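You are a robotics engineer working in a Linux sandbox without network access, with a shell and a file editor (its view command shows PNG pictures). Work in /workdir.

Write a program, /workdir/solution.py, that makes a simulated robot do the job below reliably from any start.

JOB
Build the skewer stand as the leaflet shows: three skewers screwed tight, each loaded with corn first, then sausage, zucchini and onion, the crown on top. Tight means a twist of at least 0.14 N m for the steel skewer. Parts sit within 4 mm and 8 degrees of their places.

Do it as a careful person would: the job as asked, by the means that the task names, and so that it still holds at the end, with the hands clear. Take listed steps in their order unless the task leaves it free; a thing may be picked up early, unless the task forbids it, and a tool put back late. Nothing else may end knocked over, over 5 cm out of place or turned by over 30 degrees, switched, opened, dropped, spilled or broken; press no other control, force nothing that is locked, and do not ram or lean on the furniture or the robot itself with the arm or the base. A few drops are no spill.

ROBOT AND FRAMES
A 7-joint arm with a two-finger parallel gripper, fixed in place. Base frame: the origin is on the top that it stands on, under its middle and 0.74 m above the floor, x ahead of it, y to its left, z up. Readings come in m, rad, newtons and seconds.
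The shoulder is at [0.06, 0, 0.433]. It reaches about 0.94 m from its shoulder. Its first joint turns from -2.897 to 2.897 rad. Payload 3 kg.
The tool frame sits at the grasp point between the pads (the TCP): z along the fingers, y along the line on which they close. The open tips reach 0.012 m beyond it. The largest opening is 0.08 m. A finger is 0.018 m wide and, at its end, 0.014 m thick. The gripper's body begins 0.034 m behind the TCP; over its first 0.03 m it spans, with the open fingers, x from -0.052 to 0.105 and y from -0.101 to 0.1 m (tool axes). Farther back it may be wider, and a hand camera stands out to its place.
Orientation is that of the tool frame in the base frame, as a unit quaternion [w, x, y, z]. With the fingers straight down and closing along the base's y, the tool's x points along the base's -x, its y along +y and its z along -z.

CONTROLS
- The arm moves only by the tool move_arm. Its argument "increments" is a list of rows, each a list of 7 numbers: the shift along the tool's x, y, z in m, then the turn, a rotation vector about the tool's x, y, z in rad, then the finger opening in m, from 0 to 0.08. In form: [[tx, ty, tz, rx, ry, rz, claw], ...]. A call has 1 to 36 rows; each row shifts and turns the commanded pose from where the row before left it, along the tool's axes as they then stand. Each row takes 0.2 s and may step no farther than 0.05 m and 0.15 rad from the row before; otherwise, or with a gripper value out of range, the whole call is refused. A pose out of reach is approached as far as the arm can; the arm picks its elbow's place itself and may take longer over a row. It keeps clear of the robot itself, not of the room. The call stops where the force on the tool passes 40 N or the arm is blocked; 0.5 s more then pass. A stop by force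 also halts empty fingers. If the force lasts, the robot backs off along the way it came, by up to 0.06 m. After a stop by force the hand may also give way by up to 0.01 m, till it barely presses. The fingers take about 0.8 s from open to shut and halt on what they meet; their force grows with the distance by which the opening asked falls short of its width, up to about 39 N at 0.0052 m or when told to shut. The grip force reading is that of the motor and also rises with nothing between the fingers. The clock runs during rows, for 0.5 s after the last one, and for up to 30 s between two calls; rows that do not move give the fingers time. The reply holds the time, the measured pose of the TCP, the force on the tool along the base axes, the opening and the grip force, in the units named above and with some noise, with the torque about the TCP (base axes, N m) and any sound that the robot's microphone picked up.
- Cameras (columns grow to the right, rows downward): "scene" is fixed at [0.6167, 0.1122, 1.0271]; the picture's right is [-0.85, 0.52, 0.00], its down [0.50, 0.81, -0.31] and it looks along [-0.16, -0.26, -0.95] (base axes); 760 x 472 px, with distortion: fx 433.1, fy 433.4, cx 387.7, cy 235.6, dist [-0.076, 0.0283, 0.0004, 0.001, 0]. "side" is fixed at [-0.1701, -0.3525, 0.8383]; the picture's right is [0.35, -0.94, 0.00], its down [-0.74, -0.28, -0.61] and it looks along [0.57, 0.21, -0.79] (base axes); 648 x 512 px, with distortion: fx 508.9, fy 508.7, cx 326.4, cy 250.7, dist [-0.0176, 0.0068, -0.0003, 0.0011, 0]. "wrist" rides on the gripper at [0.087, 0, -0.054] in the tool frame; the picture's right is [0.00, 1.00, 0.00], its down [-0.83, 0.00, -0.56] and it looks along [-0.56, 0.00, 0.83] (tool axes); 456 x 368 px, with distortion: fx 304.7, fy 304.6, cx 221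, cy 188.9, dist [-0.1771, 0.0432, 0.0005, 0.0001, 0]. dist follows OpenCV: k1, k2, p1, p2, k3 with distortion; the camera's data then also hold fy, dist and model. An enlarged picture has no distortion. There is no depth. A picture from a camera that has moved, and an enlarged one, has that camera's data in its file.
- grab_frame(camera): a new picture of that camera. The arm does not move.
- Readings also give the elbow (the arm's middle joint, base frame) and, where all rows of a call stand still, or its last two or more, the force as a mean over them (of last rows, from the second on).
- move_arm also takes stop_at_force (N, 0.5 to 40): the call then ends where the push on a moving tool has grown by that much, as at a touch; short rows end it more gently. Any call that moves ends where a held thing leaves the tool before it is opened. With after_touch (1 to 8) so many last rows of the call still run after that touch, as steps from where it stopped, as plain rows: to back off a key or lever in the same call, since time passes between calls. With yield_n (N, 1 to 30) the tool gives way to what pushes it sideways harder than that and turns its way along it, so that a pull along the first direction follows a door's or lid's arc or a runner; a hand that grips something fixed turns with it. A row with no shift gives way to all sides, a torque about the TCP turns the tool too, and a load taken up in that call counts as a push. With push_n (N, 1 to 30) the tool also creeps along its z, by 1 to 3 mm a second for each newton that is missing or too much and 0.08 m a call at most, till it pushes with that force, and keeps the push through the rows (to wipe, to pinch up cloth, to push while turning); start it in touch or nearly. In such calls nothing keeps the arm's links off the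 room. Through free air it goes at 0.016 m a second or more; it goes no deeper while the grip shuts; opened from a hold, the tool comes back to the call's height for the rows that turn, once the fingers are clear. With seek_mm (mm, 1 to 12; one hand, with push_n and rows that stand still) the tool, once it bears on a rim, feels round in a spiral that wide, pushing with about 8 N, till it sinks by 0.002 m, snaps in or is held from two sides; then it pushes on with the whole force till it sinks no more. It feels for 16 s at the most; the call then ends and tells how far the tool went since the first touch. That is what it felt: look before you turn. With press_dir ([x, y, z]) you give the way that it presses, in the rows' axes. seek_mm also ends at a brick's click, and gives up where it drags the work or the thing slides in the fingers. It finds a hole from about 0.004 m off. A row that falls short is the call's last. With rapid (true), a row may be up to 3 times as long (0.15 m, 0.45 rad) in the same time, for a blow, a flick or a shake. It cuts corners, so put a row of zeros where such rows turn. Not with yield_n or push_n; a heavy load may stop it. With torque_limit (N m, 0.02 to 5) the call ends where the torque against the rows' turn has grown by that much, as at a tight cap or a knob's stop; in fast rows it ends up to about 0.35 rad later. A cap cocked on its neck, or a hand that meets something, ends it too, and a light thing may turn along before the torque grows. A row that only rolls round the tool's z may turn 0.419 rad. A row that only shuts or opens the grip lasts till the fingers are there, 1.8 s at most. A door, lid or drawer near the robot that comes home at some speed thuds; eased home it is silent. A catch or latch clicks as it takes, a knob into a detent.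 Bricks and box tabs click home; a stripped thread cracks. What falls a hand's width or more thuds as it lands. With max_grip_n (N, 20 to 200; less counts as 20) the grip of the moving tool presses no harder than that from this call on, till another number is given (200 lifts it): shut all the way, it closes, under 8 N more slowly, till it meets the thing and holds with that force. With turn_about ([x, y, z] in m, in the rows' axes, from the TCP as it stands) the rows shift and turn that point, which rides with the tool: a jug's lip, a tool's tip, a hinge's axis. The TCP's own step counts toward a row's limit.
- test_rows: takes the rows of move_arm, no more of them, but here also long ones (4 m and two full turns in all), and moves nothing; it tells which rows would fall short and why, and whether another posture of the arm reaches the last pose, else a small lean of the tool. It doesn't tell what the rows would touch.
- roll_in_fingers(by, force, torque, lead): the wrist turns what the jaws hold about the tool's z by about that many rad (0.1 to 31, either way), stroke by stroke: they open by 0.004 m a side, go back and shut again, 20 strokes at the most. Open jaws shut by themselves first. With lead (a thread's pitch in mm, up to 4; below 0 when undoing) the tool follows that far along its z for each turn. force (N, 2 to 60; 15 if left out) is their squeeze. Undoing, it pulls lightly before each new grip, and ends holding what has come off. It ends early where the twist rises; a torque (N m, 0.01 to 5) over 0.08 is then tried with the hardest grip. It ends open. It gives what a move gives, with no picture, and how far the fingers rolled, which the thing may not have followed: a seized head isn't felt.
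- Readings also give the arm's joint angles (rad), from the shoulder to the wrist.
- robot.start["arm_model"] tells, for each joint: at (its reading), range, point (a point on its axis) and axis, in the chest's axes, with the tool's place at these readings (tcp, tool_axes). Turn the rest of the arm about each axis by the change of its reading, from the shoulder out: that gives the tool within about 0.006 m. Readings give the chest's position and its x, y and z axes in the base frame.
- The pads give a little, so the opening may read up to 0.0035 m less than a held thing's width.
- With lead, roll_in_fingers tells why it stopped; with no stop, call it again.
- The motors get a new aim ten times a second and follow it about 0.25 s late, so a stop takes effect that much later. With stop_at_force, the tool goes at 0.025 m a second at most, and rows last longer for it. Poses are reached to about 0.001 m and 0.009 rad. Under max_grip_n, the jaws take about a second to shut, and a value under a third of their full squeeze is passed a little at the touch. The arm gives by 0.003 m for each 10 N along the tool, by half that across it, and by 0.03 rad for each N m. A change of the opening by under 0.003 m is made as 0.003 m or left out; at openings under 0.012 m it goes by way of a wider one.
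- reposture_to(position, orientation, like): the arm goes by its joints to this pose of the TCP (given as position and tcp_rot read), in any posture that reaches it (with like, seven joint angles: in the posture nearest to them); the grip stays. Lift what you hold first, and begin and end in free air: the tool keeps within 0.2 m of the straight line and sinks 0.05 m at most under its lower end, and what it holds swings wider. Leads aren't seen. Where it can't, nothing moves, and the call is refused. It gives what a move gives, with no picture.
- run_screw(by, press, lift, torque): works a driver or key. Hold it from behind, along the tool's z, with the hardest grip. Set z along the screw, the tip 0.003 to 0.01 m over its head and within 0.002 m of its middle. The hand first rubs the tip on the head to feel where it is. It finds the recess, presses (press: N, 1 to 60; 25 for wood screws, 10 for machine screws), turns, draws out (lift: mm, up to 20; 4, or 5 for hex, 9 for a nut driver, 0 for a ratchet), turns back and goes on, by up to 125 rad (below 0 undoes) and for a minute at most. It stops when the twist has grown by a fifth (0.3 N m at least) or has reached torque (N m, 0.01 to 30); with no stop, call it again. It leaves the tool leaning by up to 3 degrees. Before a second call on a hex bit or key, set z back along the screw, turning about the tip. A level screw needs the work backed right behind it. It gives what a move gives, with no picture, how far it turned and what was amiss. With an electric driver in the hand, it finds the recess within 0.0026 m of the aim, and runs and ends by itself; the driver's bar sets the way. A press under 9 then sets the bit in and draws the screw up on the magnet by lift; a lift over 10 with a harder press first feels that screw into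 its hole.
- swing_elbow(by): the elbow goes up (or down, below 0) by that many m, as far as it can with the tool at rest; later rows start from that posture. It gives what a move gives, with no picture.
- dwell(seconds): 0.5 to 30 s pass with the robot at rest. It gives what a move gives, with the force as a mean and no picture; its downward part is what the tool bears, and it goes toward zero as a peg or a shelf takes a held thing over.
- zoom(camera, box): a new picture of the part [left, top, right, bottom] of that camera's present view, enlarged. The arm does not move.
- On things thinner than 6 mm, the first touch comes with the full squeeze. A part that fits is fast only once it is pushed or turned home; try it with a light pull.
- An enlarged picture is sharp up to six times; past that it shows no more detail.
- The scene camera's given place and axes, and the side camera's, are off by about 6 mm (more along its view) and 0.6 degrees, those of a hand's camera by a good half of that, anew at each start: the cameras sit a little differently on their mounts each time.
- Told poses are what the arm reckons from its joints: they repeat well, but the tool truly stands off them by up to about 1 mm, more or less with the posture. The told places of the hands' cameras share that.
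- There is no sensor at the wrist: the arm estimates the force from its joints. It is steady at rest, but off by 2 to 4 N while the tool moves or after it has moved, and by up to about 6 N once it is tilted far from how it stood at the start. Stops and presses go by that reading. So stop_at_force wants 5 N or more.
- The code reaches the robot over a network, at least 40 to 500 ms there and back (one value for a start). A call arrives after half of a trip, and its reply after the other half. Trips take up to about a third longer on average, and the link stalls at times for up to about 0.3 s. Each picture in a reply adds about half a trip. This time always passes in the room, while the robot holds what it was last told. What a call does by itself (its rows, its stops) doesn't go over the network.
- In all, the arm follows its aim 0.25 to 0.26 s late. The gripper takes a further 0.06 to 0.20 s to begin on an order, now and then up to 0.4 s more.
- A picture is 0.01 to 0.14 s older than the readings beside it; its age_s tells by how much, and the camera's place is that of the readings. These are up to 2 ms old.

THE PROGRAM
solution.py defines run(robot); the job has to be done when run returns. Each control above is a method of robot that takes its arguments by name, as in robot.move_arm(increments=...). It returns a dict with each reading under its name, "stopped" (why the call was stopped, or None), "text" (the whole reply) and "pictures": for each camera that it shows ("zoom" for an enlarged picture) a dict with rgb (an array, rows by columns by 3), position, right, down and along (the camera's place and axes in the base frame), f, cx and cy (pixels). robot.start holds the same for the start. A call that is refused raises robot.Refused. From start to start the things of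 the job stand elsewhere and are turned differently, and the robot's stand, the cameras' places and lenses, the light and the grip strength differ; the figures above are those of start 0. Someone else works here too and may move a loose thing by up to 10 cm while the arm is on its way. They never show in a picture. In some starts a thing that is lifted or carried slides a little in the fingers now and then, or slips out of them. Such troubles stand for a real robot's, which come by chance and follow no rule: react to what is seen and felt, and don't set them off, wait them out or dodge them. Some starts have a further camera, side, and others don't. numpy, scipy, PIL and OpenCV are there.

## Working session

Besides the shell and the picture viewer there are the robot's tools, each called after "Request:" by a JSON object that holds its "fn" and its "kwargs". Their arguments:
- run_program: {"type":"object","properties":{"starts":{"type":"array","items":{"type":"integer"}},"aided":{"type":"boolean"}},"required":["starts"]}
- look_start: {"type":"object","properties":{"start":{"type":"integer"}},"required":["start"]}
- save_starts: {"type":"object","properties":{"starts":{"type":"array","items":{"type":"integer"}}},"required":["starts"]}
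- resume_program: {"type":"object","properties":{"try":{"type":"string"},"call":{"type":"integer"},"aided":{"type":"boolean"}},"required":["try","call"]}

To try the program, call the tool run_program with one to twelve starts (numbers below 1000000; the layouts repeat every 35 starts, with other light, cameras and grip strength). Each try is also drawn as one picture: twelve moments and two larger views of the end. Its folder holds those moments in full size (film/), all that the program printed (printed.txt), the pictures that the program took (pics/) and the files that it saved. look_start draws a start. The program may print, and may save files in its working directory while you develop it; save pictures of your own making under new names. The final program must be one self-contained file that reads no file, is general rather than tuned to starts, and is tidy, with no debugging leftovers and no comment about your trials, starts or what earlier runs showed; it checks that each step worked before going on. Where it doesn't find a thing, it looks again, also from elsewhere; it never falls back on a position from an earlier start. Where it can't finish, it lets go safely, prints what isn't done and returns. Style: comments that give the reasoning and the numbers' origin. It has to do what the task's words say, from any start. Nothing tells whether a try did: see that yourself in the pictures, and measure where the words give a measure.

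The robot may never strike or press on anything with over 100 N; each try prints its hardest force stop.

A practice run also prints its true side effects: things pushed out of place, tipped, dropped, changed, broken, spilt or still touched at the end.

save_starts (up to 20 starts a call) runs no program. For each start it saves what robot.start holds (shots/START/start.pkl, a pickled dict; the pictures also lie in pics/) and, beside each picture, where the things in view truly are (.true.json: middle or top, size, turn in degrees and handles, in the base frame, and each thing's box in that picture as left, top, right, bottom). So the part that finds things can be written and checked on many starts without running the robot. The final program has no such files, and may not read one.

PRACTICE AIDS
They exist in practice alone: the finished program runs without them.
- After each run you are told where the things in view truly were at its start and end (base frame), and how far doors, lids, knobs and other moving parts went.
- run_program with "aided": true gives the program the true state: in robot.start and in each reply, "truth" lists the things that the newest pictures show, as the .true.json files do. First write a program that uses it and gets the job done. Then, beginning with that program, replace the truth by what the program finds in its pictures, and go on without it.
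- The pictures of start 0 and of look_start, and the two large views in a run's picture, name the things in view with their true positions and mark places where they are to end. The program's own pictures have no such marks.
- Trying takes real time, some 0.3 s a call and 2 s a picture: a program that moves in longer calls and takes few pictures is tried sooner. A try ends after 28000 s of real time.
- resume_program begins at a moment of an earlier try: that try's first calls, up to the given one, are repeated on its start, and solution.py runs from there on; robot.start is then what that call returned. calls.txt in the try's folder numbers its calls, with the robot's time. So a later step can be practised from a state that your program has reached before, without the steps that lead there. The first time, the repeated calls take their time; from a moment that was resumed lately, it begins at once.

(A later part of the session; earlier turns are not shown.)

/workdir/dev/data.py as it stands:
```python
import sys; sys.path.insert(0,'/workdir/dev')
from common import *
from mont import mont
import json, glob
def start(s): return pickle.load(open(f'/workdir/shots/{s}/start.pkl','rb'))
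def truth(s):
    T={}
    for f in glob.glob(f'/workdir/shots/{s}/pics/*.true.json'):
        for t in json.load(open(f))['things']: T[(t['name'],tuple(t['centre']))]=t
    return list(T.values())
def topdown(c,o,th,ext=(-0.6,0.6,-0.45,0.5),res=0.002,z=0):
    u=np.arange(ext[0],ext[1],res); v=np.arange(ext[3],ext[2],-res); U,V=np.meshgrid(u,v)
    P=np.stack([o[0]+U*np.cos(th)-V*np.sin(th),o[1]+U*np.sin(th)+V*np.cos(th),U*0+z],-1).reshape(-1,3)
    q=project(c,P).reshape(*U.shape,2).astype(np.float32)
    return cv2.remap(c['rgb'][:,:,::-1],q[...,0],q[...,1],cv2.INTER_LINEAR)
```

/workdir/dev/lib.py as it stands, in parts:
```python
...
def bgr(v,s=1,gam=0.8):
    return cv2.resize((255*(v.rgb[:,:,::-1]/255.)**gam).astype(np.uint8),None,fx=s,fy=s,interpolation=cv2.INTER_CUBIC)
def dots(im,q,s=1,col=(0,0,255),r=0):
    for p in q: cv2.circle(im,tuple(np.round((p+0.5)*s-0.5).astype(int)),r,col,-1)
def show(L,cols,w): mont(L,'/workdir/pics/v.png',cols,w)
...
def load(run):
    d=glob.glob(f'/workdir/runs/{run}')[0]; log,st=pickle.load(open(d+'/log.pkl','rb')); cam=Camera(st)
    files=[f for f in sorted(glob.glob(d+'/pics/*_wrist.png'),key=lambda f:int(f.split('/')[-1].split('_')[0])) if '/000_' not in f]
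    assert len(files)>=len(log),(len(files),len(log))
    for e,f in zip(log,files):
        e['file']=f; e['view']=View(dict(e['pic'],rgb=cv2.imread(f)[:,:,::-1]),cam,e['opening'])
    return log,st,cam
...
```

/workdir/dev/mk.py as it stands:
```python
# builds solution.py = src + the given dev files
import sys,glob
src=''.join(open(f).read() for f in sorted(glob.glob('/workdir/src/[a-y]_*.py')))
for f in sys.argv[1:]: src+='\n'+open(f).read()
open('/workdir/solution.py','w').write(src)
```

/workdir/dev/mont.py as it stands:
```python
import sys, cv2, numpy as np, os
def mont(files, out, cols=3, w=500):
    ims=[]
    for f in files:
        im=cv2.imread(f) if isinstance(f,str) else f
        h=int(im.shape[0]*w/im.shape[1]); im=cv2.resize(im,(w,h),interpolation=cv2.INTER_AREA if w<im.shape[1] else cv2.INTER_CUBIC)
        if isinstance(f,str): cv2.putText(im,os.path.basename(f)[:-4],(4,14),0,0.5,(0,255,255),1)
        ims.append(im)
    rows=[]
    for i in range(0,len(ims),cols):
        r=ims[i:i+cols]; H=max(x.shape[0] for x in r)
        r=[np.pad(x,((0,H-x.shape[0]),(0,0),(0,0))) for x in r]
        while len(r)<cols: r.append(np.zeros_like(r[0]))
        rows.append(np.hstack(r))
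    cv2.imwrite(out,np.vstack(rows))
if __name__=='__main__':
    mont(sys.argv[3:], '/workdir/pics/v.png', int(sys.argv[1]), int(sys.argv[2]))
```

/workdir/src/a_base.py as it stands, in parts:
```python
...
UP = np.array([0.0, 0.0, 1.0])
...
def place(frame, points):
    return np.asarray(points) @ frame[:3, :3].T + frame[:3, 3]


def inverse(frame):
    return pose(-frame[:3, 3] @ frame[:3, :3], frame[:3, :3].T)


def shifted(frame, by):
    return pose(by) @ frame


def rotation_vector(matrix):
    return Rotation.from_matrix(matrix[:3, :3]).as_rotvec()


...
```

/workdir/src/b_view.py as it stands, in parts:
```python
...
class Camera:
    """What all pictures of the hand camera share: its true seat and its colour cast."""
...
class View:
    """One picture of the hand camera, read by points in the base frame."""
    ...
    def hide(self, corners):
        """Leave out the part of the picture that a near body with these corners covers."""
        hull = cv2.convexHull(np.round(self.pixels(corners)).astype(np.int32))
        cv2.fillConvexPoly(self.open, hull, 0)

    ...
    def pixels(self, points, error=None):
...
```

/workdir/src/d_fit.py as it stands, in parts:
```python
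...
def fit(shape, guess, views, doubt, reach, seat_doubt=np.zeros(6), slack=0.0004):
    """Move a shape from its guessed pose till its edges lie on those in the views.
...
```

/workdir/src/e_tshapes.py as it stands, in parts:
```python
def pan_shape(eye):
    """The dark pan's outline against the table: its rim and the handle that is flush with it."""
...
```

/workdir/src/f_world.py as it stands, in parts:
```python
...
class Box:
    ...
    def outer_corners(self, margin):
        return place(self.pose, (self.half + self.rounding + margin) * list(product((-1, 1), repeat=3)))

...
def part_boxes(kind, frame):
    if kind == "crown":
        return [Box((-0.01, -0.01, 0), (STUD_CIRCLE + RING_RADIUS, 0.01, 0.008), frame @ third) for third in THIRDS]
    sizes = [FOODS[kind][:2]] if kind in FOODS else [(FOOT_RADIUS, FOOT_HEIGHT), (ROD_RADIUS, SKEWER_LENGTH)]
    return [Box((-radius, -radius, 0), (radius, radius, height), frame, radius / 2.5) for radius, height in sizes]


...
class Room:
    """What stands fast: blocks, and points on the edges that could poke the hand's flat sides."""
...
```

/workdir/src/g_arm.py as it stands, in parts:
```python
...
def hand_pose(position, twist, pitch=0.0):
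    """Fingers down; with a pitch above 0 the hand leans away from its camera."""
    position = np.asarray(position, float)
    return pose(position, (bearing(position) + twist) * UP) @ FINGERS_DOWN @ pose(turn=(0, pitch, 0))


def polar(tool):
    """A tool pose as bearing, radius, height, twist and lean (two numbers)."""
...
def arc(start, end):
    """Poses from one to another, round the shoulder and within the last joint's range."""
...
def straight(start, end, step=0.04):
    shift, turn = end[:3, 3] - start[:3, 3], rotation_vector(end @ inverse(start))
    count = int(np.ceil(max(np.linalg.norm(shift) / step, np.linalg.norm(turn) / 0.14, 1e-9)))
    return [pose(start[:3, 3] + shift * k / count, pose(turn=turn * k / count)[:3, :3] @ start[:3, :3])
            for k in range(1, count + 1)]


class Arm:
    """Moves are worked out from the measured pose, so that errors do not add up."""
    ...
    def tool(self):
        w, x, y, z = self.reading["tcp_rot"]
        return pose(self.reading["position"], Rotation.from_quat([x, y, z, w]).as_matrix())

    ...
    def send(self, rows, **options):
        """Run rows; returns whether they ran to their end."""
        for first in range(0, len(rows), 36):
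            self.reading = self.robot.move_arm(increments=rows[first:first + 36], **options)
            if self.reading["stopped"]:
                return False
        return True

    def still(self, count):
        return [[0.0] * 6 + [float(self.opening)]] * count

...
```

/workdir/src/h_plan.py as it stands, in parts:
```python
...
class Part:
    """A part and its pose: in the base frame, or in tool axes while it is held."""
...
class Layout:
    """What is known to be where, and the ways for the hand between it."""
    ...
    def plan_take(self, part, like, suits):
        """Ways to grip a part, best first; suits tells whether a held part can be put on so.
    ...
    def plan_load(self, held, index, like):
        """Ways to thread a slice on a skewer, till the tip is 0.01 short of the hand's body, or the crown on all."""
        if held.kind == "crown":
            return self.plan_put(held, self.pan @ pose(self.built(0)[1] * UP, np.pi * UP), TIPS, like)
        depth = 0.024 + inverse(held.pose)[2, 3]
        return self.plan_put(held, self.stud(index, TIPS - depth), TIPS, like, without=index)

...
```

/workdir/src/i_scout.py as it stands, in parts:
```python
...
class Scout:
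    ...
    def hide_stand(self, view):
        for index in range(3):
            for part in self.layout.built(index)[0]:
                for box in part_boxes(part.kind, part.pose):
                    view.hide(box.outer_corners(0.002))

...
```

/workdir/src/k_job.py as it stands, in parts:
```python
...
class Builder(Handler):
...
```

```bash
cd /workdir; cat runs/018_start1/trace.txt
```

```text
arrive [ 0.3 -0.2  0.2] r5 [-0.27 -0.28 -0.83  2.85 -0.43  0.52 -0.21]
  dwell [ 0.4 -0.2  0.2] r5  dwell [ 0.4 -0.2  0.2] r5  dwell [ 0.4 -0.1  0.2] r5  dwell [ 0.4 -0.2  0.2] r5  dwell [ 0.4 -0.1  0.2] r5  dwell [ 0.4 -0.2  0.2] r5
  s [-0.4 -0.2  0.2] r3  s [-0.1  0.3  0.1] r3  s [-0.1  0.3  0.1] r3  s [ 0.   0.7 -1.2] r5  s [ 0.2 -1.1  0.3] r3  s [0.1 0.3 0.2] r7
  d [0.1 0.4 0.2] r2  d [ 0.2 -0.5 -0.2] r2  d [-0.7  0.5  0.2] r2  d [ 0.4 -0.  -0.1] r8
  s [ 0.4 -0.4 -0.3] r6  blind [-0.2 -0.5  0.8] r8  blind [-0.  -0.5  0.5] r5  blind [-0.1 -0.6  0.1] r7  blind [-0.   0.2  0.3] r6
arrive [-0.  -0.7  0.5] r3 [ 0.37 -0.02 -0.09  2.87 -0.01  0.3   0.81]
  s [ 0.1  0.3 -0.4] r3  s [-0.   0.2  0.6] r6  s [ 0.2  0.2 -0.5] r6  s [0.2 0.  0.5] r9  s [ 0.4  0.1 -0.5] r5  s [-0.1 -0.9  0.4] r6
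  d [-0.7  0.7 -0.1] r6  d [ 0.3  0.1 -0.5] r5  d [ 0.1 -0.2  0.6] r6  d [ 0.3 -0.3 -0.3] r5
  s [-0.4 -0.1  0. ] r3  blind [0.5 0.  0.3] r5  blind [ 0.4 -0.1 -0.3] r3  blind [ 0.2 -0.2  0.2] r3  blind [ 0.2 -0.2  0.3] r5
arrive [0.  0.8 1. ] r4 [ 0.1  -0.04 -0.73  2.88 -0.1   0.3  -2.13]
  s [ 0.2 -0.3 -0.2] r4  s [ 0.2 -0.2 -0.2] r6  s [0.1 0.8 0.1] r6  s [ 0.  -0.2  0. ] r6  s [-0.1 -0.2  0. ] r4  s [-0.  -0.3 -0.1] r6
  d [-1.   0.3 -0.1] r9  d [0.8 0.2 0.2] r3  d [-0.3 -0.2  0. ] r3  d [-0.4  0.2  0.7] r8
  s [0.3 0.1 0.4] r9  blind [0.2 0.6 0.1] r9  blind [ 0.5  0.3 -0.2] r9  blind [ 0.1 -0.2 -0.2] r6  blind [0.  0.4 0. ] r6
strokes [-0.16 -0.32 -0.96  2.84 -0.52  0.55 -2.54]
1 [-0.79 -0.21 -0.24  2.86 -0.1   0.48  1.38] [0.0559, -0.0241, 0.7588] [-0.  -0.6 -0.7] r 2.8 1.9
-1 [-0.18 -0.31 -0.94  2.84 -0.5   0.55 -2.55] [-0.002, -0.0572, 0.7488] [ 0.1  0.1 -0.3] r 2.8 1.7
1 [-0.81 -0.21 -0.22  2.86 -0.1   0.48  1.38] [0.056, -0.0229, 0.7591] [-0.1  0.1 -1. ] r 2.9 1.8
-1 [-0.17 -0.32 -0.95  2.84 -0.51  0.55 -2.55] [-0.003, -0.0577, 0.748] [-0.2 -0.1  0.1] r 2.8 1.5
1 [-0.8  -0.21 -0.23  2.86 -0.1   0.49  1.38] [0.056, -0.0232, 0.759] [-0.3 -0.  -0.6] r 2.9 1.8
-1 [-0.18 -0.31 -0.94  2.84 -0.5   0.55 -2.56] [-0.001, -0.0571, 0.7489] [-0.2 -0.5 -0.1] r 2.8 1.1
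swing [-0.36 -0.26 -0.73  2.85 -0.36  0.51 -2.65] [0.0199, -0.0438, 0.7539] 89.9 time: 89.9
position: [0.2497, -0.3005, 0.2498]
tcp_rot: [0.0, 0.812, -0.584, -0.001]
wrist_force: [0 0.7452938556671143
repost [-0.45 -0.24 -0.62  2.86 -0.29  0.5  -1.8 ] 93.3
1 [-0.86 -0.2  -0.16  2.86 -0.07  0.48  1.06] [0.0597, -0.021, 0.759]
-1 [-0.43 -0.24 -0.64  2.86 -0.31  0.51 -1.78] [0.0281, -0.04, 0.7559]
1 [-0.85 -0.2  -0.17  2.86 -0.09  0.48  1.07] [0.0599, -0.0209, 0.759]
-1 [-0.41 -0.25 -0.67  2.86 -0.32  0.51 -1.78] [0.0259, -0.041, 0.7551]
1 [-0.84 -0.21 -0.19  2.87 -0.09  0.48  1.07] [0.058, -0.0211, 0.7589]
-1 [-0.44 -0.24 -0.63  2.86 -0.3   0.51 -1.79] [0.0289, -0.0389, 0.7559]
dwell20 real 9.168001413345337
36 rows real 4.0599284172058105
1 row real 0.7033884525299072
pic real 0.9642918109893799
test real 0.22988295555114746
```

```bash
cd /workdir; cat > dev/e15.py <<'E'
np.set_printoptions(precision=4,suppress=True,linewidth=200)
def run(robot):
    a=Arm(robot); out=open('trace.txt','w')
    def P(*x,**k): print(*x,file=out,**k)
    def err(g): return '(%.1f %.1f %.1f|%.0f %.0f %.0f)'%(*((a.tool-g)[:3,3]*1e3),*(1e3*rotation_vector(a.tool@inverse(g))))
    cmd=a.tool
    def go(goals,rest=0,**o):
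        nonlocal cmd
        ps=[s for x,y in zip([cmd,*goals],goals) for s in straight(x,y)]
        st=[inverse(x)@y for x,y in zip([cmd,*ps],ps)]
        a.send([[*map(float,s[:3,3]),*map(float,rotation_vector(s)),0.08] for s in st]+a.still(rest),**o); cmd=goals[-1] if goals else cmd
    for k,(p,tw) in enumerate((((0.4,0.1,0.2),-0.3),((0.35,-0.2,0.2),1.5))):
        g=hand_pose(p,tw); go(arc(cmd,shifted(g,0.04*UP))+[g],rest=2); P('arrive',err(g))
        P('still1',end='')
        for i in range(6): go([],rest=1); P(err(g),end='')
        P('\nstill5',end='')
        for i in range(4): go([],rest=5); P(err(g),end='')
        P('\ndown1mm',end='')
        for i in range(6): go([shifted(cmd,-0.001*UP)]); P(err(cmd),end='')
        P('\ndown5mm',end='')
        for i in range(6): go([shifted(cmd,-0.005*UP)]); P(err(cmd),end='')
        P('\nupdown',end='')
        for i in range(6): go([shifted(cmd,0.01*UP),cmd]); P(err(cmd),end='')
        P('\nguarded',end='')
        for i in range(6): go([shifted(cmd,-0.005*UP)],stop_at_force=6); P(err(cmd),end='')
        P('\nguarded slow',end='')
        for i in range(4): go([shifted(cmd,-0.001*(j+1)*UP) for j in range(5)],stop_at_force=6); P(err(cmd),end='')
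        P('\npush',end='')
        for i in range(4): go([],rest=2,push_n=2); P(err(cmd),end='')
        P(); cmd=a.tool
    out.close()
E
python3 dev/mk.py dev/e15.py
```

```text
(no output)
```

Request:
{"fn": "run_program", "kwargs": {"starts": [1], "aided": true}}

```text
start 1: the program ran to its end; ended at 93 s after 86 calls; force stops 0; side effects: none; picture: runs/019_start1/film.png
truly, at the start (base frame, m): skewer pan middle [0.214, -0.361, 0.013], turned -178.0 degrees; corn wheel middle [0.604, -0.125, 0.014], turned -86.0 degrees; sausage slice middle [0.362, -0.224, 0.022], turned 36.0 degrees; zucchini slice middle [0.623, -0.416, 0.011], turned 179.0 degrees; onion slice middle [0.49, -0.135, 0.012], turned -133.0 degrees; corn wheel middle [0.282, -0.208, 0.014], turned 39.0 degrees; sausage slice middle [0.561, -0.463, 0.022], turned 44.0 degrees; zucchini slice middle [0.512, -0.229, 0.02], turned 60.0 degrees; onion slice middle [0.578, -0.3, 0.017], turned -179.0 degrees; corn wheel middle [0.324, -0.085, 0.014], turned -58.0 degrees; sausage slice middle [0.537, -0.542, 0.013], turned 153.0 degrees; zucchini slice middle [0.461, -0.432, 0.02], turned 85.0 degrees; onion slice middle [0.475, -0.304, 0.021], turned 154.0 degrees; skewer crown middle [-0.011, -0.311, 0.017], turned -168.0 degrees; steel skewer middle [0.068, -0.425, 0.078], turned 163.0 degrees; steel skewer middle [0.006, -0.417, 0.078], turned 158.0 degrees
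truly, at the end (base frame, m): skewer pan middle [0.214, -0.361, 0.013], turned -178.0 degrees; corn wheel middle [0.604, -0.125, 0.014], turned -86.0 degrees; sausage slice middle [0.395, -0.25, 0.022], turned 36.0 degrees; zucchini slice middle [0.623, -0.416, 0.011], turned 179.0 degrees; onion slice middle [0.49, -0.135, 0.012], turned -133.0 degrees; corn wheel middle [0.282, -0.208, 0.014], turned 39.0 degrees; sausage slice middle [0.561, -0.463, 0.022], turned 44.0 degrees; zucchini slice middle [0.512, -0.229, 0.02], turned 60.0 degrees; onion slice middle [0.578, -0.3, 0.017], turned -179.0 degrees; corn wheel middle [0.324, -0.085, 0.014], turned -58.0 degrees; sausage slice middle [0.537, -0.542, 0.013], turned 153.0 degrees; zucchini slice middle [0.461, -0.432, 0.02], turned 85.0 degrees; onion slice middle [0.475, -0.304, 0.021], turned 154.0 degrees; skewer crown middle [-0.011, -0.311, 0.017], turned -168.0 degrees; steel skewer middle [0.068, -0.425, 0.078], turned 163.0 degrees; steel skewer middle [0.006, -0.417, 0.078], turned 158.0 degrees
```

```bash
cd /workdir; cat runs/019_start1/trace.txt; grep "locate 2" runs/017_start1/printed.txt | awk '{print $4,$(NF-4),$(NF-3),$(NF-2)}' | tr '\n' ';'; grep -c "stopped in row" runs/017_start1/printed.txt
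```

```text
arrive (-0.1 -0.2 0.0|-4 0 4)
still1(-0.1 -0.3 0.0|-4 0 4)(-0.1 -0.3 0.0|-4 0 4)(-0.1 -0.3 0.0|-4 0 4)(-0.1 -0.3 0.0|-4 0 4)(-0.1 -0.3 0.0|-4 0 4)(-0.1 -0.3 0.0|-4 0 4)
still5(-0.1 -0.3 0.0|-4 0 4)(-0.1 -0.3 0.0|-4 0 4)(-0.1 -0.3 0.0|-4 0 4)(-0.1 -0.3 0.0|-4 0 4)
down1mm(0.0 -0.3 -0.3|-4 0 4)(0.1 -0.4 -0.3|-4 0 4)(0.3 -0.1 -0.5|-4 0 4)(0.2 -0.2 -0.1|-4 0 4)(0.0 0.0 -0.2|-4 0 4)(0.1 -0.3 -0.2|-4 0 4)
down5mm(0.2 0.0 0.1|-4 0 4)(-0.8 0.0 0.2|-2 0 4)(-0.7 0.0 0.4|-4 0 4)(0.2 -0.2 -0.1|-4 0 4)(0.4 0.0 -0.2|-2 -2 4)(-0.5 -0.1 0.2|-4 0 4)
updown(-0.3 0.0 -0.1|-4 0 4)(-0.4 0.0 -0.2|-4 0 4)(-0.9 0.1 -0.2|-4 0 4)(-0.8 0.3 0.2|-4 0 4)(-0.5 0.1 0.0|-4 0 4)(-0.5 0.0 0.2|-4 0 4)
guarded(-0.4 -0.1 0.0|-2 0 4)(-0.4 -0.1 0.0|-4 0 4)(-0.4 -0.2 -0.2|-2 0 4)(-0.3 0.3 -0.3|-4 0 4)(0.1 0.0 0.2|-2 0 4)(-0.4 0.4 -0.1|-4 0 4)
guarded slow(0.1 -0.1 0.0|-4 0 4)(0.0 0.1 0.2|-2 0 4)(0.2 -0.1 -0.5|-4 0 4)(0.1 -0.1 -0.1|-4 0 4)
push(-0.1 0.1 -1.1|-2 0 4)(0.1 -0.2 -2.2|-4 0 4)(0.2 -0.2 -2.1|-2 0 4)(0.0 0.0 -3.1|-2 0 4)
arrive (-1.1 -0.4 -0.2|1 -2 -5)
still1(-1.2 -0.3 -0.1|1 -2 -5)(-1.2 -0.3 -0.1|1 -2 -5)(-1.2 -0.3 -0.1|1 -2 -5)(-1.2 -0.3 -0.2|1 -2 -5)(-1.2 -0.3 -0.1|1 -2 -5)(-1.2 -0.3 -0.1|1 -2 -5)
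still5(-1.2 -0.3 -0.1|1 -2 -5)(-1.2 -0.3 -0.1|1 -2 -5)(-1.2 -0.3 -0.1|1 -2 -5)(-1.2 -0.3 -0.1|1 -2 -5)
down1mm(-1.3 -0.2 -0.3|1 -2 -6)(-1.1 -0.3 -0.3|1 -2 -6)(-1.1 -0.3 -0.4|1 -2 -5)(-1.1 0.2 -0.4|1 -2 -5)(-1.2 -0.2 -0.5|1 -2 -5)(-1.0 -0.1 -0.6|1 -2 -6)
down5mm(-1.0 -0.3 -0.1|-1 -3 -5)(-1.1 0.5 -0.5|-1 -3 -5)(-1.0 0.6 -0.7|-1 -3 -5)(-0.9 0.2 -0.3|-1 -3 -6)(-1.0 0.5 -0.1|1 -2 -5)(-1.1 0.5 -0.6|1 -2 -7)
updown(-0.9 0.0 -0.7|1 -2 -7)(-0.8 0.1 -0.6|1 -2 -5)(-1.1 0.0 -1.1|1 -2 -7)(-1.0 0.0 -0.4|1 -2 -7)(-1.0 0.0 -0.5|1 -2 -7)(-0.9 0.0 -0.4|-1 -3 -5)
guarded(-1.7 0.1 -0.9|-1 -3 -6)(-1.0 0.3 -0.4|-1 -3 -6)(-0.7 0.1 -0.7|-1 -3 -6)(-1.7 0.3 -0.6|-1 -3 -5)(-1.0 0.4 -0.8|1 -2 -6)(-1.1 0.2 -0.6|1 -2 -6)
guarded slow(-1.2 0.3 -0.4|1 -2 -6)(-0.9 0.3 0.1|1 -2 -6)(-1.1 0.4 0.0|1 -2 -5)(-1.5 0.4 -0.3|1 -2 -6)
push(-1.4 0.6 -1.8|1 -2 -6)(-1.4 0.4 -2.6|1 -2 -6)(-1.3 0.6 -3.6|1 -2 -6)(-1.2 0.4 -4.8|1 -2 -6)
skewer [-0.2 -0.1 0.3];skewer 0.3 -1. ];skewer [252.5 104.7 14.5];corn [-0.1 0.5 1.2];corn [0.6 0.5 0.3];corn [-0.2 0.3 1.3];sausage [-0.3 0.5 1.4];sausage [-0.5 0.9 2.1];sausage [-0.4 0.6 2.3];zucchini [-0. -0.3 2.3];zucchini [0.1 0.9 0.9];zucchini 0.6 2. ];onion [-0.7 0. 2.3];onion [-0.9 0.9 3.1];onion [0.5 0.7 0.7];onion [-0.4 -0.2 2.3];11
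```

```bash
cd /workdir; export OMP_NUM_THREADS=1; cat >> dev/lib.py <<'E'
class Replay:
    """views and states of a traced run"""
    def __init__(s,run):
        s.dir=glob.glob(f'/workdir/runs/{run}')[0]; d=pickle.load(open(s.dir+'/states.pkl','rb')); s.states,s.views=d[:2]; s.calls=d[2] if len(d)>2 else None
        s.files=[f for f in sorted(glob.glob(s.dir+'/pics/*_wrist.png'),key=lambda f:int(f.split('/')[-1].split('_')[0])) if '/000_' not in f]
    def state(s,n):
        ks=sorted(s.states); return s.states[max([k for k in ks if k<=n] or ks[:1])]
    def builder(s,n):
        st=s.state(n); b=Builder.__new__(Builder); b.camera=Camera.__new__(Camera); b.camera.__dict__.update(error=st['error'],wood=st['wood'],seat=st['seat'],doubt=0.002)
        L=b.layout=Layout(Room(*st['room']),st['pan']); L.stacks=[list(x) for x in st['stacks']]; L.loose=[Part(*p) for p in st['loose']]
        b.held=st['held'] and Part(*st['held'][:2]); b.in_sight=st['held'] and st['held'][2]; return b
    def view(s,n,b=None):
        b=b or s.builder(n); k=min(range(len(s.views)),key=lambda k:abs(s.views[k][0]-n)); f=s.files[k]
        j=json.load(open(f[:-4]+'.json')); j['rgb']=cv2.imread(f)[:,:,::-1]
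        if len(s.views[k])>2: j.update(s.views[k][2])
        j.setdefault('f',j.get('fx')); return View(j,b.camera,s.views[k][1])
def masked(v): im=bgr(v); im[v.open==0]=im[v.open==0]//2+np.uint8([60,0,0]); return im
E
cat > dev/t24.py <<'E'
from lib import *
R=Replay('017_start1'); L=[]
for n in (71,161,386,584,658,685):
    b=R.builder(n); v=R.view(n,b)
    for box in part_boxes(b.held.kind,v.tool@b.held.pose): v.hide(box.outer_corners(0.002))
    b.hide_stand(v); f=fit(pan_shape,b.layout.pan,[v],(0.001,0.001,0,0,0,0.002),0.003); print(n,f.support,f.count)
    im=cv2.resize(masked(v),None,fx=1.3,fy=1.3); dots(im,v.pixels(place(f.pose,pan_shape(place(inverse(f.pose),v.eye))[:,:3])),1.3,r=1); L.append(im)
show(L,3,593)
b=R.builder(689); c=[p for p in b.layout.loose if p.kind=='crown'][0]; like=R.view(689).tool
P=b.layout.plan_take(c,like,lambda h:b.layout.plan_load(h,None,like)); print([(round(p.gap,3),polar(p.path[0]).round(2)) for p in P[:4]])
E
cd dev; python3 t24.py
```

```text
71 0.8137254901960784 102
161 0.8679245283018868 106
386 0.9145299145299145 117
584 0.9714285714285714 35
658 0.0 0
685 0.9583333333333334 24
[]
```

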